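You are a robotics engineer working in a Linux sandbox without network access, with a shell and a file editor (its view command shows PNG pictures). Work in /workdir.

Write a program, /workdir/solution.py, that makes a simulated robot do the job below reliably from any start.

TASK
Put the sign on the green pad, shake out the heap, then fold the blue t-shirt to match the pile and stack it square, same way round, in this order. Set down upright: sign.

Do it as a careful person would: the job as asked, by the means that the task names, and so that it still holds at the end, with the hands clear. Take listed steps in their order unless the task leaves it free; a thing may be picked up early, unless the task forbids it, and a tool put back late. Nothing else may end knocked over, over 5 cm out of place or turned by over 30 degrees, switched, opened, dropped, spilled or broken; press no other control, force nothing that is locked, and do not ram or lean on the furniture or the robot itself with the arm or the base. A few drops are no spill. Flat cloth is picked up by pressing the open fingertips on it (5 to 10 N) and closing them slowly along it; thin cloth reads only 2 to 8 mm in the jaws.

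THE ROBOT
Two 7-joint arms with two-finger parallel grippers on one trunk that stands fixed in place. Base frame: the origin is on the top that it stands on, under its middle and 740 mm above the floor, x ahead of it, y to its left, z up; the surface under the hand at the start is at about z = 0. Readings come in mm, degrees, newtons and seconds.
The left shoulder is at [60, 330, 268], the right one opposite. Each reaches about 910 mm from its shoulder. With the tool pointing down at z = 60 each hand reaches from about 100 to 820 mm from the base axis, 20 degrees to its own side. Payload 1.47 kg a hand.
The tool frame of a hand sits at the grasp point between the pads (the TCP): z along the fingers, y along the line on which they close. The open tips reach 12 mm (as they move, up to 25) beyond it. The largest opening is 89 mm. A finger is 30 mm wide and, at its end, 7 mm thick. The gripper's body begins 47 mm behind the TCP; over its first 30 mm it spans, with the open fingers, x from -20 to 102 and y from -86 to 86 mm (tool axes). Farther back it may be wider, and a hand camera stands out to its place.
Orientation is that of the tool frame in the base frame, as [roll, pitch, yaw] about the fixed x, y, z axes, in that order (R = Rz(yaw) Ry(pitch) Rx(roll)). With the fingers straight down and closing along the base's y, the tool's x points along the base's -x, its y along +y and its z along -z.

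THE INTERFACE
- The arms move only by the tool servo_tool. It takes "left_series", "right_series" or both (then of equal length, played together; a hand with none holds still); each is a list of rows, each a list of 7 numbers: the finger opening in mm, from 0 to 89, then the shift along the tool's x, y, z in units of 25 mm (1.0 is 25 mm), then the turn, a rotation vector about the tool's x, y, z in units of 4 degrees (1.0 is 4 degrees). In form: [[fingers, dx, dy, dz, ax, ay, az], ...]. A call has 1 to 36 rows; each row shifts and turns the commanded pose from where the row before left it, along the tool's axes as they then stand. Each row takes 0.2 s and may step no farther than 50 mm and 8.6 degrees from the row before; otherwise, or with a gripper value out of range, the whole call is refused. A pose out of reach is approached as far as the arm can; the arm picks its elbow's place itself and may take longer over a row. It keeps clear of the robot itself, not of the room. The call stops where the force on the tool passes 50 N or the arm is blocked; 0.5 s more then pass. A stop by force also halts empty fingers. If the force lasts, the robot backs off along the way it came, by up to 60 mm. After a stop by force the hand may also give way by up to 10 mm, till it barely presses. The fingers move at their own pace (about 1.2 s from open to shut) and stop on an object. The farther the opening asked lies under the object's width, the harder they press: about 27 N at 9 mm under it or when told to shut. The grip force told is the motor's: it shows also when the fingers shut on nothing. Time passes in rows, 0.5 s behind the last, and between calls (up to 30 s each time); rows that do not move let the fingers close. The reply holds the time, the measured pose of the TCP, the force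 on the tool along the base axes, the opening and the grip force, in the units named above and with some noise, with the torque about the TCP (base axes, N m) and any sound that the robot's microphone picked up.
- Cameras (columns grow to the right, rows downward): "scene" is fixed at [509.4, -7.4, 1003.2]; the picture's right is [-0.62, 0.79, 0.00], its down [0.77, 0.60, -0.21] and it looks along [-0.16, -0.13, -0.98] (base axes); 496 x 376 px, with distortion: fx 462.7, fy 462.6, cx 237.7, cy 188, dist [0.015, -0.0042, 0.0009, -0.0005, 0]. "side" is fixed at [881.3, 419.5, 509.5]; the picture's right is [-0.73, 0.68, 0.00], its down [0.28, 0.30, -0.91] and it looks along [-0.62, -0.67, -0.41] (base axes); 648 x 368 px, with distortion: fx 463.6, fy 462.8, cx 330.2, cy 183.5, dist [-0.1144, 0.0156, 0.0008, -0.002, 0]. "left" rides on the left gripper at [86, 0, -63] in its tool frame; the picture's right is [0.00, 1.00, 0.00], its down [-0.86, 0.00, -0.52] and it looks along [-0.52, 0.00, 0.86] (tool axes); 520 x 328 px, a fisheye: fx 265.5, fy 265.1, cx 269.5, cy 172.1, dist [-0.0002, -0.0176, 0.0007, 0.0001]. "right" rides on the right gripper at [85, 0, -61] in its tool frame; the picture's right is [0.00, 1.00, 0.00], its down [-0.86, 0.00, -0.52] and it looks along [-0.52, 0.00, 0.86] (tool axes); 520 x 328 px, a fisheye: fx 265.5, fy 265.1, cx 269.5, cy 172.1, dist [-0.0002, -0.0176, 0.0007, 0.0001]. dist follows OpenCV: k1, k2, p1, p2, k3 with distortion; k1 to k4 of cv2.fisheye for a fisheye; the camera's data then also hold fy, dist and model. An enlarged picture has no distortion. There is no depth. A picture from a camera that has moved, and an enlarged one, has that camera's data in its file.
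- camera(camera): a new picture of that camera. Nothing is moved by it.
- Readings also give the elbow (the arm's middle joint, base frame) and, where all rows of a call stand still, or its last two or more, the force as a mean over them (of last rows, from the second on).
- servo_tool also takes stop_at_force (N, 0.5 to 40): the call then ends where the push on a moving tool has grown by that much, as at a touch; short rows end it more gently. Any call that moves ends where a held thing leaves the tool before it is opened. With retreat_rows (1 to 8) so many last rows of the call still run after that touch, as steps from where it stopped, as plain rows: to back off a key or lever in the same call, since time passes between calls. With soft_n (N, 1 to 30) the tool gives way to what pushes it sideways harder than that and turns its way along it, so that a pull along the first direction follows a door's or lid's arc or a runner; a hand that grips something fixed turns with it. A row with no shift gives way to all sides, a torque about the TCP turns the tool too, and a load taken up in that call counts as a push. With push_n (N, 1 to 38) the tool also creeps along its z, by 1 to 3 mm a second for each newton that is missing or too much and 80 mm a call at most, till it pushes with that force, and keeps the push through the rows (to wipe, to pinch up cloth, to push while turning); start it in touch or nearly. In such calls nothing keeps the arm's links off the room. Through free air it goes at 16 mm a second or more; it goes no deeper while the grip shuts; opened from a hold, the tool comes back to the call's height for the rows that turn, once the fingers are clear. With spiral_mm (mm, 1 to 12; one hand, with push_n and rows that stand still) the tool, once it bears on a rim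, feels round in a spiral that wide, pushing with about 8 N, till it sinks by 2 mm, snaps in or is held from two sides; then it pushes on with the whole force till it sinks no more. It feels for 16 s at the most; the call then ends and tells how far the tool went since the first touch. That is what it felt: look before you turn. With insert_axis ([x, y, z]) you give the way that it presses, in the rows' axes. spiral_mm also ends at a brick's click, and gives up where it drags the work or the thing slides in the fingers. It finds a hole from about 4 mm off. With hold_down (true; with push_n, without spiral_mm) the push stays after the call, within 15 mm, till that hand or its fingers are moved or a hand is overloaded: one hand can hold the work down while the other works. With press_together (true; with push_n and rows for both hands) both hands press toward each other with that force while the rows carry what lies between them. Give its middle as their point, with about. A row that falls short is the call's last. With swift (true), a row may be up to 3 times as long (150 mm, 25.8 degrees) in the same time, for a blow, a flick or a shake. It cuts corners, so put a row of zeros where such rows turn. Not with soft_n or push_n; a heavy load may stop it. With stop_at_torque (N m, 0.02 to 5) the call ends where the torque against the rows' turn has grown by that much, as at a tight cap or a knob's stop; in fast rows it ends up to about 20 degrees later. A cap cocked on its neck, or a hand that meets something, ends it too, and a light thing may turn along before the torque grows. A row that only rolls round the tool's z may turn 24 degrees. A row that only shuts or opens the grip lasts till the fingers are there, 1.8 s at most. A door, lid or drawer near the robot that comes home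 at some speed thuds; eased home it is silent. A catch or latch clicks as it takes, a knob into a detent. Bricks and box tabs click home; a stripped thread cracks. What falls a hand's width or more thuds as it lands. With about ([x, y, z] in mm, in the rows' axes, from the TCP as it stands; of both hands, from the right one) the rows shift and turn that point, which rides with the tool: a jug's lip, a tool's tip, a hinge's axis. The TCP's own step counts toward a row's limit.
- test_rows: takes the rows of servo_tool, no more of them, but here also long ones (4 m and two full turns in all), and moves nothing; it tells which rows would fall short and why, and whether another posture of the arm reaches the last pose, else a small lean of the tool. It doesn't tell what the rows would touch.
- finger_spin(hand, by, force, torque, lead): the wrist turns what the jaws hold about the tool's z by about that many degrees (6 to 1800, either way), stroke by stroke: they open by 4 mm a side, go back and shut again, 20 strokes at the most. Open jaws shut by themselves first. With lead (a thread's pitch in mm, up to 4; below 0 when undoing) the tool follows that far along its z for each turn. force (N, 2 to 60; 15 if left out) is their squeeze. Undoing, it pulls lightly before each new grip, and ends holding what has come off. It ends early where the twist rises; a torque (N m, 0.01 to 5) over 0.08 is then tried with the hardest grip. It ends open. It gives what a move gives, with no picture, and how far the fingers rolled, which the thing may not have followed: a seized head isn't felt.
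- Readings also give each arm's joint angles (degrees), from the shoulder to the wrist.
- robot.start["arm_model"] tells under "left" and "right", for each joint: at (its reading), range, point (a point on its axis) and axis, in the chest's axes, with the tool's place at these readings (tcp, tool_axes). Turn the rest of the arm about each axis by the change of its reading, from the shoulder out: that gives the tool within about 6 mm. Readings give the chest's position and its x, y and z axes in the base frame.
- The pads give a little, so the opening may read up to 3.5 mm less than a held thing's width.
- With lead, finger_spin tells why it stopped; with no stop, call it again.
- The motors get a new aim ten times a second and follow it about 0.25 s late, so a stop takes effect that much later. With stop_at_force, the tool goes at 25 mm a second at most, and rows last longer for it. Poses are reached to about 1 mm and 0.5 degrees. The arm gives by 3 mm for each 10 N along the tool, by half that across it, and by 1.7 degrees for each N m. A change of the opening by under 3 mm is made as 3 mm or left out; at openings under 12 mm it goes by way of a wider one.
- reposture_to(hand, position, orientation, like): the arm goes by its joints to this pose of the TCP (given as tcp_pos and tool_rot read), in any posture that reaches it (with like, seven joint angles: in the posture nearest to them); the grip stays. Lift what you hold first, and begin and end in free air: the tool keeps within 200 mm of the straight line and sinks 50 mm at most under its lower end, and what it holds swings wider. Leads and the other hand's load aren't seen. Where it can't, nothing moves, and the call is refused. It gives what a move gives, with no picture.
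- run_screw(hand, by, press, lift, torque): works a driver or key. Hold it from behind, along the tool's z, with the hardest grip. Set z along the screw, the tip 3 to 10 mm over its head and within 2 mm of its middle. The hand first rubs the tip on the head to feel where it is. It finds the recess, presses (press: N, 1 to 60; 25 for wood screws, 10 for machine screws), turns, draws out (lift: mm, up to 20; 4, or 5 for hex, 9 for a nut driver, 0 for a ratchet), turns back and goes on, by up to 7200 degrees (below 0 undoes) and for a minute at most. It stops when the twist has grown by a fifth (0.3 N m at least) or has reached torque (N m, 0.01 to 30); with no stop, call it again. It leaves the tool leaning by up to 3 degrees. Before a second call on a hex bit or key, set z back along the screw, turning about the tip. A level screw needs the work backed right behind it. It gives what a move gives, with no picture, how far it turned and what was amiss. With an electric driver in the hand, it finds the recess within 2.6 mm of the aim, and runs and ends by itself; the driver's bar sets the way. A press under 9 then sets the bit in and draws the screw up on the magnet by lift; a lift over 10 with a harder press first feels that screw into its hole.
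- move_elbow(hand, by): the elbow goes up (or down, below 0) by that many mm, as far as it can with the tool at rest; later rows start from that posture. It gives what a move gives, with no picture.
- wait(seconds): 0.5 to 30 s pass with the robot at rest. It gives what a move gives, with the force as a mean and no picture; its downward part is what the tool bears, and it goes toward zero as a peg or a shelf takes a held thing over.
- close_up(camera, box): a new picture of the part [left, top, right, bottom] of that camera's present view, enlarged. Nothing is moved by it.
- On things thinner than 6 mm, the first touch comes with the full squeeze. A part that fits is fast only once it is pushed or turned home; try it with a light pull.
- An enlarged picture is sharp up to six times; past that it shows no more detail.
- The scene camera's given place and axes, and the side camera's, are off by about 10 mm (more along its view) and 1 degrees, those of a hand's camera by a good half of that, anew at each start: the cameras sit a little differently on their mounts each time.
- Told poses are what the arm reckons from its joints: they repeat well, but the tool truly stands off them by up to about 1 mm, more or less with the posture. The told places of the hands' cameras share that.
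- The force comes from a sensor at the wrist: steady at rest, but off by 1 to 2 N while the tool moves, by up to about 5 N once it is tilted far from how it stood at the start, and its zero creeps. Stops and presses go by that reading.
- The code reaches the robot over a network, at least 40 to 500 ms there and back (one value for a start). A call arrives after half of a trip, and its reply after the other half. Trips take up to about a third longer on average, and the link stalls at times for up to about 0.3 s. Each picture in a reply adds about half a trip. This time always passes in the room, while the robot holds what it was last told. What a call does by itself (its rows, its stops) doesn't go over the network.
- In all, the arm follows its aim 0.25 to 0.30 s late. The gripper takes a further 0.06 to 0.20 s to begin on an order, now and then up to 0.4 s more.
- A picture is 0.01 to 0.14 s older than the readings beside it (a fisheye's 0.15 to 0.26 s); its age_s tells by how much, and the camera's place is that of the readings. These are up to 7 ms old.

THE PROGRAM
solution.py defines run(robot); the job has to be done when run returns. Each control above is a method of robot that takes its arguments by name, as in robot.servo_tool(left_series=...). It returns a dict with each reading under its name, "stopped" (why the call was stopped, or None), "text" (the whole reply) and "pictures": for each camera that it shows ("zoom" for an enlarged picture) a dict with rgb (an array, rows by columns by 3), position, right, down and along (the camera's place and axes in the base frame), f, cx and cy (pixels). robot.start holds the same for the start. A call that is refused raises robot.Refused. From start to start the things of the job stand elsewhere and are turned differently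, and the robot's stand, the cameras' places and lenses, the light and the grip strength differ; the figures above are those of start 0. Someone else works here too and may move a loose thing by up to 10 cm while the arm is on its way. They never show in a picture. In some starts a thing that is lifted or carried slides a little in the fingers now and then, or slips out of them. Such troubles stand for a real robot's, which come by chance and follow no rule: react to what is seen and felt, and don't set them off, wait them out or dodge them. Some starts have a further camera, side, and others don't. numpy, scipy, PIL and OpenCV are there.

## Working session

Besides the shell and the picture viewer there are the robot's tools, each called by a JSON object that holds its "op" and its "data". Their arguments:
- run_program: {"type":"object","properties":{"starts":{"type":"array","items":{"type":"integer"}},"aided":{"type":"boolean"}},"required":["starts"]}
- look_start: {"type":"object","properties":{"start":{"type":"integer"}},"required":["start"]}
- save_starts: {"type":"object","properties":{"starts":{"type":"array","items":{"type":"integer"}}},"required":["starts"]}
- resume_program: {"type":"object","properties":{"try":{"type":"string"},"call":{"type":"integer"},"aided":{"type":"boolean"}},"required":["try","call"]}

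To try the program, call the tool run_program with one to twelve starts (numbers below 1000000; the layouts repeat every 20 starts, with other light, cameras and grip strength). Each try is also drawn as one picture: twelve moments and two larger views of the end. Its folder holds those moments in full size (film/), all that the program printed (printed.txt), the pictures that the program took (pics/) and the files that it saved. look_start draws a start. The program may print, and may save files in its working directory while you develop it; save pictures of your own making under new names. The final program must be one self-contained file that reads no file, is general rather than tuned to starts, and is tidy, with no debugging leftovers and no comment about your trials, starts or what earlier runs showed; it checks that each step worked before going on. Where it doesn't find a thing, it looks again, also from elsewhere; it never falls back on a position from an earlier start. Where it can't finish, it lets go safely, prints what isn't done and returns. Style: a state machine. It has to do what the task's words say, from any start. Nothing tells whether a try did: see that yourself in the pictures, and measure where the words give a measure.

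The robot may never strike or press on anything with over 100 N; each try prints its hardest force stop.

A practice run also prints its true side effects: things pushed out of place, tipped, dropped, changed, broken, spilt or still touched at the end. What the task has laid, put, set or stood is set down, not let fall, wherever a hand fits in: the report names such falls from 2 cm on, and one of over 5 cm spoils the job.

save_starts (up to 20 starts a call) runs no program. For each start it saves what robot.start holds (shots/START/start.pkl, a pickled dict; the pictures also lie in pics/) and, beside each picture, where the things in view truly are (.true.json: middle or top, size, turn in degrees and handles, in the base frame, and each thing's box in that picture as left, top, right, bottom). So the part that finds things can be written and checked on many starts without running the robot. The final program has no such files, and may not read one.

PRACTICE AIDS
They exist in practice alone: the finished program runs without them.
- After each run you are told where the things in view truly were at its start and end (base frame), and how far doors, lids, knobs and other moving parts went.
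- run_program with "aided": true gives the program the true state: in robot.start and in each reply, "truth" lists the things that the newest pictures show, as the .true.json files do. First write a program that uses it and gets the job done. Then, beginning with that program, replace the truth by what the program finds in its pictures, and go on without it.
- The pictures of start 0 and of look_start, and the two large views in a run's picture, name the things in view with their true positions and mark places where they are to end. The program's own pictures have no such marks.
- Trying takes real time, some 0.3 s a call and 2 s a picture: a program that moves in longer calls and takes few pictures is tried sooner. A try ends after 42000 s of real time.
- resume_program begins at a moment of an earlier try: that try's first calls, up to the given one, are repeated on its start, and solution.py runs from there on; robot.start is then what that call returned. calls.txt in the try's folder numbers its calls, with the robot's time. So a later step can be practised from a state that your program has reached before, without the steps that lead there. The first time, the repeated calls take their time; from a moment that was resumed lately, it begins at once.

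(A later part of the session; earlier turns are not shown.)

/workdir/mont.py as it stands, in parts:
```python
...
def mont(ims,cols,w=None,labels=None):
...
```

```bash
cd /workdir && for s in 0 1 6 2 11 15; do echo "##### $s"; awk '/== study 2/{p=1} p' runs/012_start$s/log.txt | grep -v '^ #.* go\b' | cut -c1-210 | grep -E '==|grabs|near|packet|collar|stack|SLIP|cloth|TIMEOUT|truth' ; done
```

```text
##### 0
== study 2
   #66 truth [[201, -201, 6], [609, -199, 12], [690, 325, -86], [319, 330, 1]] neck [404, 455, 2] top 32.0 open 0.84
   #67 truth [[201, -201, 6], [609, -199, 12], [690, 325, -86], [319, 330, 1]] neck [404, 455, 2] top 32.0 open 0.84
   #67 cloth area 286692 ink 12904 lie [415. 478.] turn -2.5 score 1323 stray 24 up True neck 0.91 hem 0.94 seam 0.67 cov 1.000
== turn_over 1
grabs {'left': (array([550., 413.]), array([138., -59.]), -93), 'right': (array([ 534., -182.]), array([ 148., -654.]), 87)}
   #71 truth [[559, -223, 251], [580, -226, 581], [597, 320, 440], [560, 317, 149]] neck [563, 440, 506] top 648.0 open 0.1
== fold_side 1
   #75 truth [[585, -226, 2], [270, -216, 19], [408, 317, 10], [683, 319, -16]] neck [331, 440, 3] top 20.0 open 0.77
   #76 truth [[585, -226, 2], [270, -216, 19], [408, 317, 10], [683, 319, -16]] neck [331, 440, 3] top 20.0 open 0.77
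   #76 cloth area 263464 ink 0 lie [333. 450.] turn 1.2 score 1194 stray 4 up False neck 1.00 hem 0.90 seam 0.06 cov 1.000
near [135. 132. 131. 134. 133. 135. 136. 137. 138. 139. 142. 145. 148. 150.
grabs {'left': (array([635., 326.]), array([ 299., -130.])), 'right': (array([ 559., -203.]), array([ 212., -658.]))}
   #80 truth [[476, -229, 16], [288, -216, 19], [420, 313, 6], [396, 337, 24]] neck [345, 437, 3] top 37.0 open 0.54
== fold_hem 1
   #83 truth [[485, -221, 14], [288, -216, 19], [420, 313, 7], [403, 335, 28]] neck [345, 437, 3] top 33.0 open 0.54
   #84 truth [[485, -221, 14], [288, -216, 19], [420, 313, 7], [403, 335, 28]] neck [345, 437, 3] top 33.0 open 0.54
   #84 cloth area 182412 ink 0
packet [350. 114.] [671. 277.] 90.8 10
   #88 truth [[483, -212, 357], [281, -225, 356], [403, 100, 6], [386, 122, 28]] neck [333, 229, 5] top 361.0 open 0.39
   #89 truth [[483, -212, 357], [281, -225, 356], [403, 100, 6], [386, 122, 28]] neck [333, 229, 5] top 361.0 open 0.39
   #89 cloth area 108040 ink 880
collar [348. 242.]
   #91 truth [[483, 141, 47], [275, 133, 51], [402, 104, 5], [383, 126, 22]] neck [333, 229, 4] top 55.0 open 0.29
== stack 1
   #94 truth [[486, 181, 6], [271, 173, 32], [402, 103, 5], [384, 126, 21]] neck [333, 229, 4] top 54.0 open 0.29
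   #96 truth [[486, 181, 6], [271, 173, 32], [402, 103, 5], [384, 126, 21]] neck [333, 229, 4] top 54.0 open 0.29
   #97 truth [[486, 181, 6], [271, 173, 32], [402, 103, 5], [384, 126, 21]] neck [333, 229, 4] top 54.0 open 0.29
   #97 cloth area 96188 ink 0
packet [334.  64.] [363. 278.] 89.5 5
   #100 truth [[489, 197, 2], [269, 190, 15], [403, 117, 5], [383, 142, 20]] neck [333, 242, 2] top 52.0 open 0.29
TIMEOUT
##### 1
== study 2
   #70 truth [[598, -264, 2], [546, -7, 2], [633, 461, 6], [286, -41, 1]] neck [455, 300, 2] top 57.0 open 0.45
   #71 truth [[598, -264, 2], [546, -7, 2], [633, 461, 6], [286, -41, 1]] neck [455, 300, 2] top 57.0 open 0.45
   #71 cloth area 152428 ink 6504 lie [440. 308.] turn 42.2 score 789 stray 5040 up True neck 1.00 hem 0.00 seam 1.00 cov 0.544
== take_side 1
== take_tip 2
== draw_out 2
   #76 truth [[427, 38, 483], [391, -87, 262], [416, 20, 358], [431, 61, 1019]] neck [395, 24, 680] top 1024.0 open 0.09
== take_end 2
   #79 truth [[437, 212, 6], [309, -52, 2], [452, 39, 1], [420, 460, 368]] neck [389, 342, 35] top 388.0 open 0.3
   #79 cloth area 125924 ink 0 lie [498. 617.] turn 1.9 score 400 stray 964 up False neck 0.00 hem 0.08 seam 0.00 cov 0.440
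== spread 2
   #85 truth [[453, 39, 370], [458, -290, 687], [485, -78, 276], [450, 508, 681]] neck [471, 279, 380] top 702.0 open 0.14
== take_shoulder 2
   #89 truth [[388, 66, 6], [629, -249, 28], [303, -43, 1], [682, 445, -121]] neck [432, 313, 2] top 49.0 open 0.53
   #89 cloth area 141192 ink 0 lie [544. 411.] turn 26.4 score 150 stray 17632 up False neck 0.97 hem 0.00 seam 0.89 cov 0.420
== study 3
   #92 truth [[388, 66, 6], [619, -252, 2], [303, -43, 1], [682, 445, -121]] neck [432, 313, 2] top 38.0 open 0.53
   #93 truth [[388, 66, 6], [619, -252, 2], [303, -43, 1], [682, 445, -121]] neck [432, 313, 2] top 38.0 open 0.53
   #93 cloth area 157380 ink 0 lie [421. 320.] turn 47.1 score 976 stray 1952 up False neck 1.00 hem 0.00 seam 1.00 cov 0.590
== take_tip 3
== draw_out 3
   #98 truth [[442, 14, 225], [454, -18, 467], [437, 71, 1021], [490, 108, 310]] neck [363, 102, 661] top 1023.0 open 0.06
== take_end 3
   #101 truth [[439, -84, 2], [339, 267, 2], [423, 470, 365], [476, -30, 1]] neck [462, 340, 5] top 387.0 open 0.22
   #101 cloth area 93764 ink 0 lie [551. 601.] turn 5.7 score 376 stray 1444 up False neck 0.00 hem 0.14 seam 0.00 cov 0.226
== spread 3
TIMEOUT
##### 6
== study 2
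   #59 truth [[188, -124, 2], [199, 313, 1], [633, 416, 15], [597, -244, 15]] neck [558, 112, 6] top 49.0 open 0.7
   #60 truth [[188, -124, 2], [199, 313, 1], [633, 416, 15], [597, -244, 15]] neck [558, 112, 6] top 49.0 open 0.7
   #60 cloth area 237008 ink 0 lie [853.  73.] turn -90.9 score 1298 stray 0 up False neck 0.00 hem 1.00 seam 0.00 cov 0.749
== take_tip 2
== draw_out 2
   #65 truth [[351, -16, 252], [454, 78, 483], [411, 79, 1006], [500, -6, 386]] neck [380, -35, 733] top 1019.0 open 0.08
== take_end 2
   #68 truth [[420, -4, 2], [316, 347, 2], [419, 466, 394], [478, 67, 5]] neck [366, 372, 101] top 412.0 open 0.24
   #68 cloth area 106604 ink 0 lie [485. -14.] turn 173.1 score 426 stray 0 up False neck 0.32 hem 0.00 seam 0.00 cov 0.357
== spread 2
   #74 truth [[455, -263, 679], [455, 36, 371], [434, 497, 702], [472, -6, 252]] neck [488, 335, 418] top 712.0 open 0.15
== take_shoulder 2
   #78 truth [[620, -240, 21], [397, 62, 5], [613, 503, 17], [271, 22, 9]] neck [455, 352, 2] top 45.0 open 0.48
   #78 cloth area 147868 ink 3164 lie [441. 361.] turn 40.3 score 896 stray 1720 up True neck 1.00 hem 0.00 seam 1.00 cov 0.565
== lay_flat 1
   #84 truth [[475, -221, 716], [462, -184, 351], [512, 257, 119], [471, 270, 525]] neck [495, 408, 465] top 733.0 open 0.11
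TIMEOUT
##### 2
== study 2
   #66 truth [[176, -228, 3], [615, -217, 15], [692, 284, -78], [321, 295, 1]] neck [402, 436, 2] top 24.0 open 0.86
   #67 truth [[176, -228, 3], [615, -217, 15], [692, 284, -78], [321, 295, 1]] neck [402, 436, 2] top 24.0 open 0.86
   #67 cloth area 297772 ink 13228 lie [389. 446.] turn 2.2 score 1636 stray 0 up True neck 1.00 hem 1.00 seam 0.44 cov 1.000
== turn_over 1
grabs {'left': (array([547., 385.]), array([156., -67.]), -88), 'right': (array([ 563., -202.]), array([ 149., -655.]), 92)}
   #71 truth [[547, -226, 246], [577, -238, 607], [587, 305, 448], [569, 309, 139]] neck [557, 432, 499] top 650.0 open 0.1
== fold_side 1
   #75 truth [[594, -228, 12], [247, -228, 21], [399, 300, 8], [684, 320, -22]] neck [331, 432, 2] top 23.0 open 0.79
   #76 truth [[594, -228, 12], [247, -228, 21], [399, 300, 8], [684, 320, -22]] neck [331, 432, 2] top 23.0 open 0.79
   #76 cloth area 269656 ink 0 lie [337. 444.] turn 2.6 score 1223 stray 0 up False neck 1.00 hem 0.96 seam 0.17 cov 1.000
near [148. 143. 143. 141. 141. 143. 144. 146. 150. 152. 158. 161. 167. 171.
grabs {'left': (array([626., 335.]), array([ 283., -122.])), 'right': (array([ 576., -206.]), array([ 209., -660.]))}
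   #80 truth [[463, -232, 23], [263, -230, 21], [413, 298, 5], [407, 330, 21]] neck [348, 433, 2] top 38.0 open 0.54
== fold_hem 1
   #83 truth [[449, -228, 16], [263, -230, 21], [413, 298, 5], [409, 328, 20]] neck [348, 433, 2] top 33.0 open 0.54
   #84 truth [[449, -228, 16], [263, -230, 21], [413, 298, 5], [409, 328, 20]] neck [348, 433, 2] top 33.0 open 0.54
   #84 cloth area 182564 ink 0
packet [351. 108.] [674. 278.] 91.2 12
   #88 truth [[455, -220, 332], [268, -222, 342], [416, 91, 5], [412, 121, 21]] neck [353, 232, 3] top 353.0 open 0.4
   #89 truth [[455, -220, 332], [268, -222, 342], [416, 91, 5], [412, 121, 21]] neck [353, 232, 3] top 353.0 open 0.4
   #89 cloth area 112576 ink 0
collar [348. 247.]
   #91 truth [[448, 140, 28], [260, 134, 34], [416, 92, 5], [412, 132, 9]] neck [353, 232, 3] top 50.0 open 0.28
== stack 1
   #94 truth [[448, 153, 38], [260, 145, 31], [416, 91, 5], [412, 132, 11]] neck [353, 232, 3] top 53.0 open 0.28
   #96 truth [[448, 153, 38], [260, 145, 31], [416, 91, 5], [412, 132, 11]] neck [353, 232, 3] top 53.0 open 0.28
   #97 truth [[448, 153, 38], [260, 145, 31], [416, 91, 5], [412, 132, 11]] neck [353, 232, 3] top 53.0 open 0.28
   #97 cloth area 93528 ink 0
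packet [347.  61.] [365. 268.] 92.4 5
TIMEOUT
##### 11
== study 2
   #59 truth [[623, -265, 2], [414, 74, 2], [639, 460, 10], [606, -159, 1]] neck [563, 203, 2] top 52.0 open 0.31
   #60 truth [[623, -265, 2], [414, 74, 2], [639, 460, 10], [606, -159, 1]] neck [563, 203, 2] top 52.0 open 0.31
   #60 cloth area 99784 ink 0 lie [999. 357.] turn -46.4 score 525 stray 1440 up False neck 0.00 hem 0.78 seam 0.00 cov 0.428
== take_tip 2
== draw_out 2
   #65 truth [[435, -58, 259], [358, 84, 490], [416, 64, 1011], [435, 21, 394]] neck [466, 84, 755] top 1017.0 open 0.06
== take_end 2
   #68 truth [[375, -35, 4], [363, 362, 1], [421, 456, 380], [408, 94, 1]] neck [460, 409, 97] top 412.0 open 0.2
   #68 cloth area 78532 ink 0 lie [526. 349.] turn -87.0 score 391 stray 0 up False neck 0.56 hem 0.00 seam 0.00 cov 0.287
== spread 2
   #74 truth [[455, -276, 687], [469, 43, 398], [443, 499, 690], [484, -147, 570]] neck [486, 233, 522] top 712.0 open 0.17
== take_shoulder 2
   #78 truth [[628, -239, 29], [431, 70, 2], [626, 508, 10], [608, -120, 1]] neck [565, 253, 2] top 50.0 open 0.32
   #78 cloth area 76444 ink 0 lie [397. 413.] turn 41.2 score 196 stray 0 up False neck 0.00 hem 0.00 seam 0.00 cov 0.320
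== study 3
   #81 truth [[639, -267, 2], [431, 70, 2], [626, 508, 10], [608, -120, 1]] neck [565, 253, 2] top 50.0 open 0.33
   #82 truth [[639, -267, 2], [431, 70, 2], [626, 508, 10], [608, -120, 1]] neck [565, 253, 2] top 50.0 open 0.33
   #82 cloth area 92800 ink 0 lie [1021.  364.] turn -46.3 score 456 stray 4516 up False neck 0.00 hem 0.74 seam 0.00 cov 0.376
== take_tip 3
== draw_out 3
   #87 truth [[448, 1, 246], [447, 52, 487], [414, 79, 1013], [422, -10, 381]] neck [482, 65, 745] top 1021.0 open 0.07
== take_end 3
   #90 truth [[441, -38, 2], [480, 304, 7], [419, 463, 380], [355, 78, 13]] neck [492, 398, 99] top 410.0 open 0.21
   #90 cloth area 91528 ink 0 lie [510. -41.] turn 174.7 score 390 stray 0 up False neck 0.29 hem 0.00 seam 0.00 cov 0.229
== spread 3
TIMEOUT
##### 15
== study 2
   #66 truth [[194, -206, 12], [595, -216, 13], [688, 301, -77], [325, 291, 1]] neck [394, 434, 2] top 37.0 open 0.83
   #67 truth [[194, -206, 12], [595, -216, 13], [688, 301, -77], [325, 291, 1]] neck [394, 434, 2] top 37.0 open 0.83
   #67 cloth area 284328 ink 11936 lie [412. 459.] turn -3.2 score 1262 stray 24 up True neck 0.85 hem 0.90 seam 0.67 cov 1.000
== turn_over 1
grabs {'left': (array([543., 395.]), array([134., -57.]), -93), 'right': (array([ 523., -203.]), array([ 147., -654.]), 87)}
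   #71 truth [[553, -218, 254], [586, -222, 584], [581, 322, 438], [561, 305, 140]] neck [568, 439, 495] top 649.0 open 0.1
== fold_side 1
   #75 truth [[582, -231, 2], [268, -217, 19], [404, 316, 9], [683, 311, -21]] neck [335, 437, 3] top 21.0 open 0.78
   #76 truth [[582, -231, 2], [268, -217, 19], [404, 316, 9], [683, 311, -21]] neck [335, 437, 3] top 21.0 open 0.78
   #76 cloth area 267804 ink 0 lie [338. 453.] turn 1.1 score 1119 stray 380 up False neck 1.00 hem 0.90 seam 0.17 cov 1.000
near [146. 139. 138. 137. 138. 138. 139. 142. 143. 143. 144. 147. 152. 154.
grabs {'left': (array([630., 332.]), array([ 289., -126.])), 'right': (array([ 561., -210.]), array([ 209., -667.]))}
   #80 truth [[443, -235, 19], [288, -216, 19], [418, 313, 7], [400, 333, 22]] neck [352, 436, 3] top 36.0 open 0.52
== fold_hem 1
   #83 truth [[425, -234, 27], [288, -216, 19], [418, 313, 7], [403, 332, 23]] neck [352, 436, 3] top 33.0 open 0.53
   #84 truth [[425, -234, 27], [288, -216, 19], [418, 313, 7], [403, 332, 23]] neck [352, 436, 3] top 33.0 open 0.53
   #84 cloth area 179264 ink 0
packet [347. 113.] [677. 269.] 91.1 10
   #88 truth [[439, -222, 340], [281, -224, 360], [413, 97, 7], [398, 116, 24]] neck [348, 222, 4] top 360.0 open 0.35
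   #89 truth [[439, -222, 340], [282, -224, 360], [413, 97, 7], [398, 116, 24]] neck [348, 222, 4] top 360.0 open 0.35
   #89 cloth area 90724 ink 0
collar [345. 237.]
   #91 truth [[432, 120, 37], [274, 122, 52], [413, 98, 5], [398, 121, 15]] neck [348, 222, 4] top 52.0 open 0.28
== stack 1
   #94 truth [[431, 167, 36], [275, 174, 11], [412, 98, 5], [397, 120, 15]] neck [348, 222, 4] top 53.0 open 0.28
   #96 truth [[431, 167, 36], [275, 174, 11], [412, 98, 5], [397, 120, 15]] neck [348, 222, 4] top 53.0 open 0.28
   #97 truth [[431, 167, 36], [275, 174, 11], [412, 98, 5], [397, 120, 15]] neck [348, 222, 4] top 53.0 open 0.28
   #97 cloth area 95296 ink 0
packet [342.  58.] [367. 273.] 90.7 5
   #100 truth [[427, 167, 19], [274, 181, 10], [414, 108, 5], [398, 131, 12]] neck [355, 228, 5] top 42.0 open 0.27
TIMEOUT
```

```bash
cd /workdir && for s in 1 6 11; do echo "##### $s"; awk '/== study 1/{p=1} /== study 2/{p=0} p' runs/012_start$s/log.txt | cut -c1-230 ; done
```

```text
##### 1
== study 1
 #47 look_from real 302 t=78.2  | l [375, 265, 520, -12, 22, -4] F[0.9, 0.1, 0.6] w88.8 | r [365, -67, 519, 41, 18, 16] F[0.4, -1.3, 0.3] w70.0
   #48 truth [[481, 28, 9], [378, -7, 1], [472, 122, 8], [461, -49, 1]] neck [280, 50, 4] top 131.0 open 0.12
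   #49 truth [[481, 28, 9], [378, -7, 1], [472, 122, 8], [461, -49, 1]] neck [280, 50, 4] top 131.0 open 0.12
   #49 cloth area 37700 ink 1004 lie [394. 317.] turn -52.0 score 285 stray 0 up False neck 0.00 hem 0.00 seam 0.00 cov 0.008
== take_tip 1
tip [444. 125.] -119 twist -119 -80
 #50 take_tip real 319 t=82.1  | r [298, -420, 419, -20, 0, 0] F[0.2, -0.5, 0.2] w70.0
 #51 pinch real 379 t=85.2  | l [445, 125, 5, -119, 0, 0] F[0.2, 0.3, 0.7] w50.0
 #52 pinch real 792 t=88.5  | l [445, 124, 5, -119, 0, 0] F[-1.3, 0.8, 6.2] w6.0
== draw_out 1
 #53 carry real 1382 t=94.0  | l [414, 59, 1018, -131, 93, -70] F[4.1, -0.3, -0.6] w5.2 | r [328, -400, 419, -10, 0, 0] F[-0.1, -0.3, 0.2] w70.4
   #54 truth [[334, 121, 301], [383, 20, 532], [422, 68, 1021], [406, -5, 397]] neck [334, 56, 748] top 1036.0 open 0.06
 #55 carry real 1791 t=99.0  | l [418, 450, 371, -80, 0, 0] F[-0.1, 0.1, -0.6] w4.3
== take_end 1
 #56 look_from real 1978 t=101.1  | r [386, -19, 439, 43, 17, 17] F[0.2, -1.4, 0.0] w70.4
   #57 truth [[427, 37, 2], [360, 229, 23], [418, 463, 366], [459, 72, 18]] neck [338, 369, 114] top 400.0 open 0.16
   #57 cloth area 76564 ink 0 lie [117. 663.] turn 13.9 score 345 stray 800 up False neck 0.00 hem 0.16 seam 0.00 cov 0.067
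end [427.  64.] 79
 #58 pinch real 2377 t=105.1  | r [425, 64, 5, -10, 0, 0] F[0.5, 0.3, 1.4] w50.4
 #59 pinch real 3010 t=112.3  | r [426, 66, 5, -10, 0, 0] F[0.5, 1.3, 6.1] w4.1
== spread 1
 #60 carry real 3276 t=116.0  | l [449, 405, 680, -80, 35, 7] F[1.3, -0.4, 0.2] w4.3 | r [452, -185, 677, -10, 35, 13] F[-0.2, -1.4, 0.1] w3.2
 #61 carry real 3567 t=120.0  | l [449, 470, 681, -80, 35, 7] F[1.4, -2.2, 0.2] w4.3 | r [451, -249, 676, -10, 35, 13] F[-0.4, 0.2, 0.2] w3.6
span 720
 #62 carry real 3752 t=123.4  | l [449, 468, 681, -80, 36, 13] F[1.4, -1.7, 0.3] w4.3 | r [451, -246, 676, -10, 35, 7] F[-0.5, -0.3, 0.4] w3.6
   #63 truth [[434, -241, 647], [487, 7, 490], [450, 481, 679], [457, -41, 278]] neck [473, 315, 413] top 705.0 open 0.15
 #64 carry real 3929 t=129.3  | l [616, 445, 25, -80, 0, 0] F[-0.1, 0.1, 0.0] w4.3 | r [616, -240, 21, -10, 0, 0] F[0.0, 0.0, 0.2] w3.2
 #65 let_go real 4037 t=132.6  | l [616, 445, 115, -80, 0, 0] F[-0.1, 0.2, -0.1] w36.4
== take_shoulder 1
 #66 look_from real 4226 t=135.1  | l [316, 142, 479, -37, 17, -12] F[0.4, 0.2, 0.4] w36.4
   #67 truth [[595, -263, 10], [546, -7, 2], [633, 461, 6], [286, -41, 1]] neck [455, 300, 2] top 57.0 open 0.45
   #67 cloth area 135060 ink 6808 lie [415. 348.] turn 36.0 score 69 stray 4876 up True neck 0.00 hem 0.00 seam 0.00 cov 0.555
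 #68 let_go real 4443 t=138.7  | r [615, -240, 111, -10, 0, 0] F[-0.2, -0.6, -0.3] w36.4
##### 6
== study 1
 #36 look_from real 194 t=45.3  | l [375, 265, 519, -11, 22, -5] F[0.1, -0.2, 0.1] w88.7 | r [366, -68, 520, 40, 18, 16] F[0.2, 0.0, -0.2] w69.9
   #37 truth [[481, 28, 9], [378, -7, 1], [472, 122, 8], [461, -49, 1]] neck [280, 50, 4] top 131.0 open 0.12
   #38 truth [[481, 28, 9], [378, -7, 1], [472, 122, 8], [461, -49, 1]] neck [280, 50, 4] top 131.0 open 0.12
   #38 cloth area 38352 ink 976 lie [390. 312.] turn -50.9 score 308 stray 0 up False neck 0.00 hem 0.00 seam 0.00 cov 0.008
== take_tip 1
tip [447. 123.] -128 twist -128 -80
 #39 take_tip real 209 t=48.6  | r [299, -420, 420, -20, 0, 0] F[0.1, 0.2, 0.0] w69.9
 #40 pinch real 298 t=51.7  | l [447, 122, 4, -128, 0, 0] F[0.1, 0.1, 1.4] w50.0
 #41 pinch real 608 t=54.1  | l [448, 122, 5, -128, 0, 0] F[-1.3, 0.3, 6.5] w6.1
== draw_out 1
 #42 carry real 1287 t=60.2  | l [413, 58, 1017, -130, 93, -69] F[0.8, -0.1, -1.5] w4.4 | r [329, -400, 420, -10, 0, 0] F[-0.2, 0.0, -0.1] w70.5
   #43 truth [[395, 90, 292], [426, 67, 530], [423, 73, 1018], [413, -31, 387]] neck [330, 43, 736] top 1032.0 open 0.06
 #44 carry real 1727 t=64.7  | l [424, 448, 370, -80, 0, 0] F[0.2, -0.4, -0.5] w4.0
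== take_end 1
 #45 look_from real 1847 t=66.5  | r [388, -19, 440, 43, 18, 17] F[0.2, -0.1, -0.1] w69.9
   #46 truth [[447, 52, 2], [449, 252, 15], [422, 467, 369], [411, 59, 5]] neck [340, 386, 101] top 399.0 open 0.17
   #46 cloth area 77760 ink 0 lie [250. 393.] turn 91.5 score 301 stray 0 up False neck 0.00 hem 0.00 seam 0.67 cov 0.275
end [433.  60.] 82
 #47 pinch real 2251 t=70.0  | r [433, 61, 5, -8, 0, 0] F[0.1, 0.2, 2.0] w50.4
 #48 pinch real 2968 t=77.0  | r [434, 62, 6, -8, 0, 0] F[-0.4, 0.6, 6.6] w4.4
== spread 1
 #49 carry real 3165 t=80.5  | l [452, 406, 680, -80, 35, 7] F[0.3, -0.5, -0.9] w4.0 | r [452, -185, 677, -8, 35, 13] F[-0.1, 0.3, -0.5] w3.6
 #50 carry real 3370 t=83.4 stopped in row 11 (left hand): the force on the tool changed by as muc | l [452, 444, 679, -81, 35, 6] F[0.3, -2.7, -0.7] w4.0 | r [453, -223, 676, -8, 35, 13] F[0.3, 3.1, -0.6] w4.0
span 667
 #51 carry real 3628 t=86.4  | l [450, 442, 680, -80, 37, 11] F[0.1, -2.4, -0.8] w4.0 | r [450, -221, 680, -9, 37, 10] F[0.0, 2.6, -1.0] w4.0
   #52 truth [[471, -113, 197], [446, 349, 206], [447, 460, 681], [434, -222, 667]] neck [415, 145, 581] top 707.0 open 0.13
 #53 carry real 3848 t=91.7  | l [620, 396, 26, -80, 0, 0] F[0.2, -0.3, 0.3] w4.0 | r [618, -240, 26, -8, 0, 0] F[0.1, 0.8, 0.0] w3.6
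 #54 let_go real 3936 t=94.7  | l [619, 396, 116, -80, 0, 0] F[0.2, 0.0, 0.2] w35.9
== take_shoulder 1
 #55 look_from real 4008 t=96.9  | l [319, 140, 478, -36, 17, -12] F[0.3, 0.0, 0.0] w35.9
   #56 truth [[188, -124, 2], [199, 313, 1], [633, 416, 15], [598, -245, 26]] neck [558, 112, 6] top 49.0 open 0.69
   #56 cloth area 216936 ink 0 lie [-51.  93.] turn 88.8 score 442 stray 11188 up False neck 0.00 hem 0.00 seam 0.00 cov 0.675
 #57 let_go real 4186 t=100.8  | r [618, -240, 116, -8, 0, 0] F[0.1, -0.1, 0.3] w35.5
##### 11
== study 1
 #36 look_from real 203 t=48.8  | l [374, 265, 520, -12, 22, -5] F[-0.1, -0.6, -0.3] w88.8 | r [366, -66, 520, 41, 18, 15] F[-0.2, -0.3, 0.2] w70.0
   #37 truth [[279, 32, 9], [382, 67, 1], [288, -62, 8], [299, 109, 1]] neck [480, 11, 4] top 131.0 open 0.12
   #38 truth [[279, 32, 9], [382, 67, 1], [288, -62, 8], [299, 109, 1]] neck [480, 11, 4] top 131.0 open 0.12
   #38 cloth area 36316 ink 0 lie [ 368. -264.] turn 128.7 score 314 stray 0 up False neck 0.00 hem 0.00 seam 0.00 cov 0.005
== take_tip 1
tip [313. -67.] 58 twist 58 -80
 #39 take_tip real 219 t=52.0  | r [299, -419, 420, -20, 0, 0] F[-0.3, 0.3, 0.0] w70.0
 #40 pinch real 287 t=55.1  | l [313, -68, 5, 58, 0, 0] F[-0.1, -0.3, 1.1] w50.0
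 #41 pinch real 689 t=58.5  | l [315, -69, 4, 59, 1, 0] F[0.7, -0.4, 7.2] w6.4
== draw_out 1
 #42 carry real 1365 t=64.3  | l [429, 63, 1015, -129, 92, -69] F[-0.2, -0.5, -1.4] w4.8 | r [329, -400, 420, -10, 0, 0] F[0.3, 0.1, 0.4] w70.0
   #43 truth [[405, 110, 300], [355, -19, 538], [435, 67, 1018], [484, 38, 417]] neck [531, 95, 777] top 1029.0 open 0.07
 #44 carry real 1731 t=68.2  | l [420, 453, 370, -80, 0, 0] F[0.0, -0.3, -0.7] w4.4
== take_end 1
 #45 look_from real 1865 t=70.3  | r [388, -19, 439, 43, 17, 16] F[0.1, 0.1, 0.0] w70.0
   #46 truth [[426, 46, 2], [336, 250, 5], [421, 460, 366], [514, 126, 7]] neck [389, 351, 98] top 396.0 open 0.18
   #46 cloth area 73436 ink 0 lie [569.  35.] turn 176.3 score 329 stray 424 up False neck 0.00 hem 0.00 seam 0.00 cov 0.158
end [434.  69.] 100
 #47 pinch real 2229 t=73.8  | r [434, 69, 4, 9, 0, 0] F[0.1, 0.0, 0.9] w50.0
 #48 pinch real 2875 t=80.8  | r [435, 70, 4, 10, 0, 0] F[0.7, 1.0, 5.8] w4.4
== spread 1
 #49 carry real 3061 t=83.7  | l [450, 404, 681, -80, 35, 7] F[-0.1, -0.7, -0.5] w4.4 | r [453, -184, 676, 10, 35, 13] F[-0.2, 0.7, -0.4] w4.0
 #50 carry real 3374 t=87.5  | l [450, 469, 681, -80, 35, 7] F[0.3, -2.4, -0.7] w4.4 | r [453, -248, 675, 10, 35, 13] F[-0.3, 2.1, -0.3] w4.0
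span 718
 #51 carry real 3648 t=90.7  | l [450, 467, 680, -80, 36, 13] F[-0.4, -1.7, -0.6] w4.4 | r [453, -246, 676, 10, 35, 7] F[0.0, 2.0, -0.4] w4.0
   #52 truth [[445, -248, 669], [462, 80, 363], [453, 476, 679], [487, -159, 572]] neck [489, 213, 494] top 706.0 open 0.16
 #53 carry real 3884 t=96.2  | l [620, 444, 26, -80, 0, 0] F[-0.1, -0.1, 0.1] w4.4 | r [617, -240, 20, 9, 0, 0] F[-0.1, 0.3, 0.3] w4.0
 #54 let_go real 3969 t=98.7  | l [619, 444, 116, -80, 0, 0] F[-0.4, -0.2, -0.3] w36.4
== take_shoulder 1
 #55 look_from real 4128 t=101.3  | l [318, 141, 479, -37, 17, -12] F[0.1, 0.0, -0.2] w36.4
   #56 truth [[608, -242, 20], [414, 74, 2], [639, 460, 10], [606, -159, 1]] neck [563, 203, 2] top 52.0 open 0.3
   #56 cloth area 81352 ink 0 lie [425. 397.] turn 37.2 score 220 stray 0 up False neck 0.00 hem 0.00 seam 0.00 cov 0.360
 #57 let_go real 4372 t=104.7  | r [618, -239, 111, 9, 0, 0] F[-0.2, 0.1, 0.4] w36.0
```

```bash
cd /workdir && for s in 0; do echo "##### $s"; grep -v truth runs/012_start$s/log.txt | cut -c1-200 | awk '/== study 1/{p=1} p'; done; cat load.txt wall.txt | tail; uptime
```

```text
##### 0
== study 1
 #36 look_from real 193 t=45.2  | l [375, 264, 520, -11, 22, -4] F[-0.5, -0.3, 0.1] w88.7 | r [366, -66, 519, 40, 18, 15] F[-1.2, 0.4, 0.2] w70.0
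   #38 cloth area 37252 ink 1148 lie [391. 314.] turn -51.4 score 294 stray 0 up False neck 0.00 hem 0.00 seam 0.00 cov 0.008
== take_tip 1
tip [447. 121.] -128 twist -128 -80
 #39 take_tip real 207 t=48.0  | r [298, -419, 420, -20, 0, 0] F[-0.3, 0.4, 0.4] w70.4
 #40 pinch real 298 t=51.1  | l [445, 122, 5, -128, 0, 0] F[-0.4, 0.1, 1.5] w50.0
 #41 pinch real 1167 t=58.2  | l [446, 121, 6, -128, 0, 0] F[-0.9, -0.1, 5.9] w6.5
== draw_out 1
 #42 carry real 1720 t=63.5  | l [416, 57, 1017, -131, 93, -70] F[-0.2, -1.0, -1.1] w4.4 | r [328, -399, 420, -10, 0, 0] F[-0.3, -0.3, -0.1] w70.4
 #44 carry real 2098 t=68.0  | l [418, 449, 369, -80, 0, 0] F[-0.2, -0.6, -0.5] w4.1
== take_end 1
 #45 look_from real 2317 t=70.0  | r [388, -18, 440, 43, 17, 16] F[-1.2, 0.4, 0.1] w70.4
   #46 cloth area 83448 ink 0 lie [214. 702.] turn 5.0 score 303 stray 24 up False neck 0.00 hem 0.04 seam 0.00 cov 0.216
end [400.  48.] 88
 #47 pinch real 2604 t=73.3  | r [401, 49, 4, -2, 0, 0] F[-0.1, -0.1, 1.6] w50.3
 #48 pinch real 3115 t=80.6  | r [401, 49, 4, -2, 0, 0] F[0.2, -0.4, 5.8] w2.7
== spread 1
 #49 carry real 3377 t=84.0  | l [447, 410, 678, -80, 35, 8] F[-0.7, -0.7, -0.3] w3.6 | r [452, -190, 676, -2, 35, 13] F[-1.6, 0.8, -0.5] w2.7
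 #50 carry real 3648 t=87.7  | l [446, 476, 679, -80, 35, 8] F[-1.2, -1.9, -0.4] w3.6 | r [452, -254, 677, -2, 35, 13] F[-1.8, 2.2, -0.7] w2.7
span 733
 #51 carry real 3796 t=91.7  | l [446, 474, 679, -80, 36, 13] F[-1.2, -1.6, -0.6] w3.6 | r [451, -254, 677, -2, 35, 7] F[-1.7, 1.6, -0.8] w2.7
 #53 carry real 3957 t=97.0  | l [618, 458, 24, -80, 0, 0] F[-0.3, -0.4, 0.7] w3.6 | r [617, -238, 21, -2, 0, 0] F[-0.5, 0.1, 0.1] w2.7
 #54 let_go real 4029 t=99.3  | l [618, 457, 114, -80, 0, 0] F[-0.3, -0.4, 0.3] w35.5
== take_shoulder 1
 #55 look_from real 4184 t=101.6  | l [315, 139, 477, -37, 17, -12] F[-0.4, -0.3, 0.1] w35.5
   #56 cloth area 180248 ink 10156 lie [345. 370.] turn 43.1 score 828 stray 0 up True neck 0.35 hem 0.00 seam 1.00 cov 0.661
 #57 pinch real 4398 t=104.7  | l [268, 182, 1, -47, 0, 0] F[-0.2, -0.1, 1.2] w49.6
 #58 pinch real 4582 t=107.6  | l [269, 181, 3, -47, 1, 0] F[0.2, 0.0, 5.8] w5.6
== lay_flat 1
 #59 carry real 4713 t=110.1  | l [490, 358, 640, -90, 31, 2] F[-0.6, -1.2, -0.6] w5.3 | r [474, -215, 711, -45, 44, 12] F[-1.5, 1.0, -0.9] w2.7
 #60 carry real 4779 t=112.3 stopped in row 7 (right hand): the force on the tool changed by as muc | l [491, 379, 638, -90, 32, 2] F[-0.7, -3.0, -0.1] w5.3 | r [473, -236, 714, -45, 44, 12] F[-1.9, 3
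span 620
 #61 carry real 4883 t=115.3  | l [488, 376, 643, -90, 32, 3] F[-0.9, -2.6, -0.1] w5.3 | r [472, -236, 718, -45, 45, 10] F[-1.9, 3.0, -1.2] w2.7
 #63 carry real 5256 t=121.9  | l [221, 408, 21, -90, -2, -1] F[-0.1, -1.9, 0.5] w4.4 | r [207, -204, 20, -45, 0, 0] F[0.3, 1.5, 0.4] w2.7
 #64 let_go real 5349 t=125.0  | l [222, 409, 111, -90, 0, 0] F[-0.2, -0.3, 0.2] w36.4 | r [207, -205, 110, -45, 0, 0] F[-0.3, 0.2, -0.1] w35.5
== study 2
 #65 look_from real 5360 t=127.9  | l [374, 266, 520, -12, 22, -5] F[-0.3, -0.4, 0.0] w36.4 | r [367, -69, 520, 40, 18, 16] F[-1.3, 0.8, -0.1] w35.5
   #67 cloth area 286692 ink 12904 lie [415. 478.] turn -2.5 score 1323 stray 24 up True neck 0.91 hem 0.94 seam 0.67 cov 1.000
== turn_over 1
grabs {'left': (array([550., 413.]), array([138., -59.]), -93), 'right': (array([ 534., -182.]), array([ 148., -654.]), 87)}
 #68 pinch real 5389 t=132.0  | l [548, 414, 4, -92, 0, 0] F[-0.3, -0.2, 0.6] w40.5 | r [534, -185, 4, 87, 0, 0] F[-0.2, 0.1, 0.0] w39.6
 #69 pinch real 5664 t=139.1  | l [549, 414, 3, -92, 0, 0] F[-1.4, -0.2, 5.9] w3.6 | r [534, -184, 2, 88, 0, 0] F[-1.8, 0.5, 7.2] w4.4
 #70 carry real 5802 t=143.8  | l [561, 402, 636, -90, 37, 6] F[-1.0, -1.2, -0.3] w3.2 | r [562, -217, 636, 90, 37, 8] F[-1.6, 1.0, -0.8] w4.1
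 #72 carry real 6018 t=149.3  | l [209, 397, 14, -90, -6, -2] F[0.7, -0.4, 1.2] w3.2 | r [209, -208, 13, 90, 0, 0] F[0.3, 0.3, 0.1] w4.1
 #73 let_go real 6071 t=151.6  | l [209, 397, 104, -90, 0, 0] F[0.0, -0.2, 0.4] w36.4 | r [210, -208, 104, 90, 0, 0] F[0.1, 0.1, -0.2] w36.0
== fold_side 1
 #74 look_from real 6077 t=153.7  | l [377, 258, 517, -12, 19, -4] F[-0.4, -0.1, 0.3] w36.4 | r [350, -68, 517, 42, 18, 16] F[-1.3, 0.4, -0.2] w36.0
   #76 cloth area 263464 ink 0 lie [333. 450.] turn 1.2 score 1194 stray 4 up False neck 1.00 hem 0.90 seam 0.06 cov 1.000
near [135. 132. 131. 134. 133. 135. 136. 137. 138. 139. 142. 145. 148. 150.
 155.]
grabs {'left': (array([635., 326.]), array([ 299., -130.])), 'right': (array([ 559., -203.]), array([ 212., -658.]))}
 #77 pinch real 6101 t=157.9  | l [635, 327, 3, -89, 0, 0] F[0.0, -0.2, 2.7] w40.5 | r [558, -204, 2, 91, 0, 0] F[-0.1, -0.1, 2.8] w40.5
 #78 pinch real 6219 t=161.4  | l [635, 326, 3, -89, 0, 0] F[-1.1, 0.2, 5.0] w3.2 | r [559, -203, 2, 91, 0, 0] F[-0.8, 0.5, 6.1] w4.4
 #79 carry real 6326 t=164.7  | l [365, 321, 23, -89, 0, 0] F[-0.1, -0.2, 0.7] w3.2 | r [464, -206, 21, 91, 0, 0] F[-0.5, 0.6, 0.0] w4.1
 #81 let_go real 6418 t=167.7  | l [330, 320, 113, -89, 0, 0] F[-0.1, -0.3, 0.4] w36.0 | r [429, -207, 111, 91, 0, 0] F[-0.4, 0.3, -0.2] w36.0
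== fold_hem 1
 #82 look_from real 6425 t=169.8  | l [380, 252, 519, -14, 14, -4] F[-0.2, -0.3, 0.5] w36.0 | r [311, -72, 517, 46, 17, 17] F[-1.3, 0.6, -0.2] w36.4
   #84 cloth area 182412 ink 0
packet [350. 114.] [671. 277.] 90.8 10
 #85 pinch real 6449 t=173.5  | l [454, -207, 9, -9, 0, 0] F[-0.1, -0.4, 0.8] w40.0 | r [252, -200, 7, 1, 0, 0] F[-0.7, 0.1, 0.3] w40.5
 #86 pinch real 6591 t=176.8  | l [456, -208, 8, -9, 0, 0] F[-0.4, 1.8, 6.6] w4.4 | r [254, -199, 5, 1, 0, 0] F[-0.3, 1.0, 5.3] w6.5
 #87 carry real 6791 t=179.9  | l [456, -212, 336, -9, 10, -13] F[-0.2, 0.0, 0.0] w4.1 | r [250, -215, 338, 1, 0, 0] F[-0.3, 0.2, -1.0] w6.5
   #89 cloth area 108040 ink 880
collar [348. 242.]
 #90 carry real 7055 t=184.4  | l [453, 145, 31, -9, 0, 0] F[-0.3, -0.6, 1.4] w4.1 | r [246, 141, 30, 1, 0, 0] F[-0.5, -0.3, 0.0] w6.5
 #92 let_go real 7194 t=187.3  | l [452, 180, 121, -9, 0, 0] F[0.0, 0.2, 0.6] w36.0 | r [245, 176, 120, 1, 0, 0] F[-0.6, 0.0, -0.3] w36.4
== stack 1
 #93 look_from real 7203 t=189.8  | r [429, -388, 428, -9, 24, -4] F[-1.2, 0.1, -0.4] w36.4
pad [ 588. -347.] [126.  44.] -90.0 pile [ 383. -417.] [362. 282.] 0.0
 #95 look_from real 7210 t=192.2  | l [379, 250, 517, -14, 15, -4] F[-0.3, -0.3, 0.3] w36.0 | r [309, -69, 516, 46, 17, 17] F[-1.2, 0.7, -0.4] w36.4
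   #97 cloth area 96188 ink 0
packet [334.  64.] [363. 278.] 89.5 5
 #98 pinch real 7253 t=196.8  | l [235, 197, 15, -1, 0, 0] F[-0.3, -0.2, 0.5] w70.0 | r [436, 192, 14, 9, 0, 0] F[-0.5, 0.2, -0.2] w70.4
 #99 pinch real 7741 t=207.9  | l [237, 194, 4, -1, 0, 0] F[0.0, -2.0, 7.9] w3.6 | r [438, 194, 6, 9, 0, 0] F[0.8, -0.8, 7.6] w4.4
 #101 carry real 7905 t=212.4  | l [230, -11, 418, -1, 0, 0] F[-0.3, 0.0, 0.0] w3.2 | r [437, -16, 413, 10, -1, 0] F[-0.6, 0.2, -0.9] w3.6
TIMEOUT
0.01 0.05 0.02 1/127 1651
20:39:59
0.00 0.04 0.01 2/127 1654
20:40:14
0.00 0.04 0.01 1/127 1663
1798576729
/workdir/runs/004_start1 begin 1798576985 t=34.8
/workdir/runs/004_start1 end 1798577136
/workdir/runs/005_start1 begin 1798577226 t=34.8
/workdir/runs/005_start1 end 1798577363
 07:00:18 up 11:13,  0 users,  load average: 0.07, 0.03, 0.00
```

```bash
cd /workdir && cat mont.py && ls runs/012_start1/raw runs/012_start11/raw runs/012_start6/raw runs/012_start0/raw | tr '\n' ' ' && python3 -c "
from tools import *
ims=[];lab=[]
for s,idx in ((1,(54,57,63,67)),(6,(43,46,52,56)),(11,(43,46,52,56)),(0,(43,46,52,56))):
    for i in idx:
        f=glob.glob(f'runs/012_start{s}/raw/{i:03d}_*.pkl')[0]
        ims.append(np.ascontiguousarray(pickle.load(open(f,'rb'))['rgb'][...,::-1])); lab.append(f'{s}:{os.path.basename(f)[:-4]}')
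cv2.imwrite('v/a.jpg',mont(ims,4,490,lab))
"
```

```text
import cv2,numpy as np,sys
def mont(ims,cols,w=None,labels=None):
    ims=[cv2.imread(i) if isinstance(i,str) else i for i in ims]
    if w is None: w=max(i.shape[1] for i in ims)
    ims=[cv2.resize(i,(w,int(i.shape[0]*w/i.shape[1])),interpolation=cv2.INTER_AREA if i.shape[1]>w else cv2.INTER_CUBIC) for i in ims]
    h=max(i.shape[0] for i in ims)
    rows=(len(ims)+cols-1)//cols
    o=np.zeros((rows*h,cols*w,3),np.uint8)
    for k,i in enumerate(ims):
        if i.ndim==2: i=cv2.cvtColor(i,cv2.COLOR_GRAY2BGR)
        i=i.copy()
        if labels: cv2.putText(i,str(labels[k]),(4,16),0,0.5,(0,255,255),2)
        o[k//cols*h:k//cols*h+i.shape[0],k%cols*w:k%cols*w+w]=i
    return o
if __name__=='__main__':
    import os
    out,cols,w=sys.argv[1],int(sys.argv[2]),int(sys.argv[3])
    f=sys.argv[4:]
    cv2.imwrite(out,mont(f,cols,w,[os.path.basename(x)[:-4] for x in f]))
runs/012_start0/raw: 000_left.pkl 000_right.pkl 000_scene.pkl 000_side.pkl 002_left.pkl 003_right.pkl 005_left.pkl 006_right.pkl 008_left.pkl 009_right.pkl 011_left.pkl 012_right.pkl 014_left.pkl 015_right.pkl 017_left.pkl 018_right.pkl 020_left.pkl 021_right.pkl 023_right.pkl 025_right.pkl 033_right.pkl 035_right.pkl 037_left.pkl 038_right.pkl 043_side.pkl 046_right.pkl 052_side.pkl 056_left.pkl 062_side.pkl 066_left.pkl 067_right.pkl 071_side.pkl 075_left.pkl 076_right.pkl 080_side.pkl 083_left.pkl 084_right.pkl 088_left.pkl 089_side.pkl 091_side.pkl 094_right.pkl 096_left.pkl 097_right.pkl 100_side.pkl  runs/012_start1/raw: 000_left.pkl 000_right.pkl 000_scene.pkl 000_side.pkl 002_left.pkl 003_right.pkl 005_left.pkl 006_right.pkl 008_left.pkl 009_right.pkl 011_left.pkl 012_right.pkl 014_left.pkl 015_right.pkl 017_left.pkl 018_right.pkl 020_left.pkl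 021_right.pkl 023_right.pkl 025_right.pkl 032_right.pkl 034_right.pkl 036_right.pkl 044_right.pkl 046_right.pkl 048_left.pkl 049_right.pkl 054_side.pkl 057_right.pkl 063_side.pkl 067_left.pkl 070_left.pkl 071_right.pkl 076_side.pkl 079_right.pkl 085_side.pkl 089_left.pkl 092_left.pkl 093_right.pkl 098_side.pkl 101_right.pkl  runs/012_start11/raw: 000_left.pkl 000_right.pkl 000_scene.pkl 000_side.pkl 002_left.pkl 003_right.pkl 005_left.pkl 006_right.pkl 008_left.pkl 009_right.pkl 011_left.pkl 012_right.pkl 014_left.pkl 015_right.pkl 017_left.pkl 018_right.pkl 020_left.pkl 021_right.pkl 023_right.pkl 025_right.pkl 033_right.pkl 035_right.pkl 037_left.pkl 038_right.pkl 043_side.pkl 046_right.pkl 052_side.pkl 056_left.pkl 059_left.pkl 060_right.pkl 065_side.pkl 068_right.pkl 074_side.pkl 078_left.pkl 081_left.pkl 082_right.pkl 087_side.pkl 090_right.pkl  runs/012_start6/raw: 000_left.pkl 000_right.pkl 000_scene.pkl 000_side.pkl 002_left.pkl 003_right.pkl 005_left.pkl 006_right.pkl 008_left.pkl 009_right.pkl 011_left.pkl 012_right.pkl 014_left.pkl 015_right.pkl 017_left.pkl 018_right.pkl 020_left.pkl 021_right.pkl 023_right.pkl 025_right.pkl 033_right.pkl 035_right.pkl 037_left.pkl 038_right.pkl 043_side.pkl 046_right.pkl 052_side.pkl 056_left.pkl 059_left.pkl 060_right.pkl 065_side.pkl 068_right.pkl 074_side.pkl 078_left.pkl 084_side.pkl 
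```

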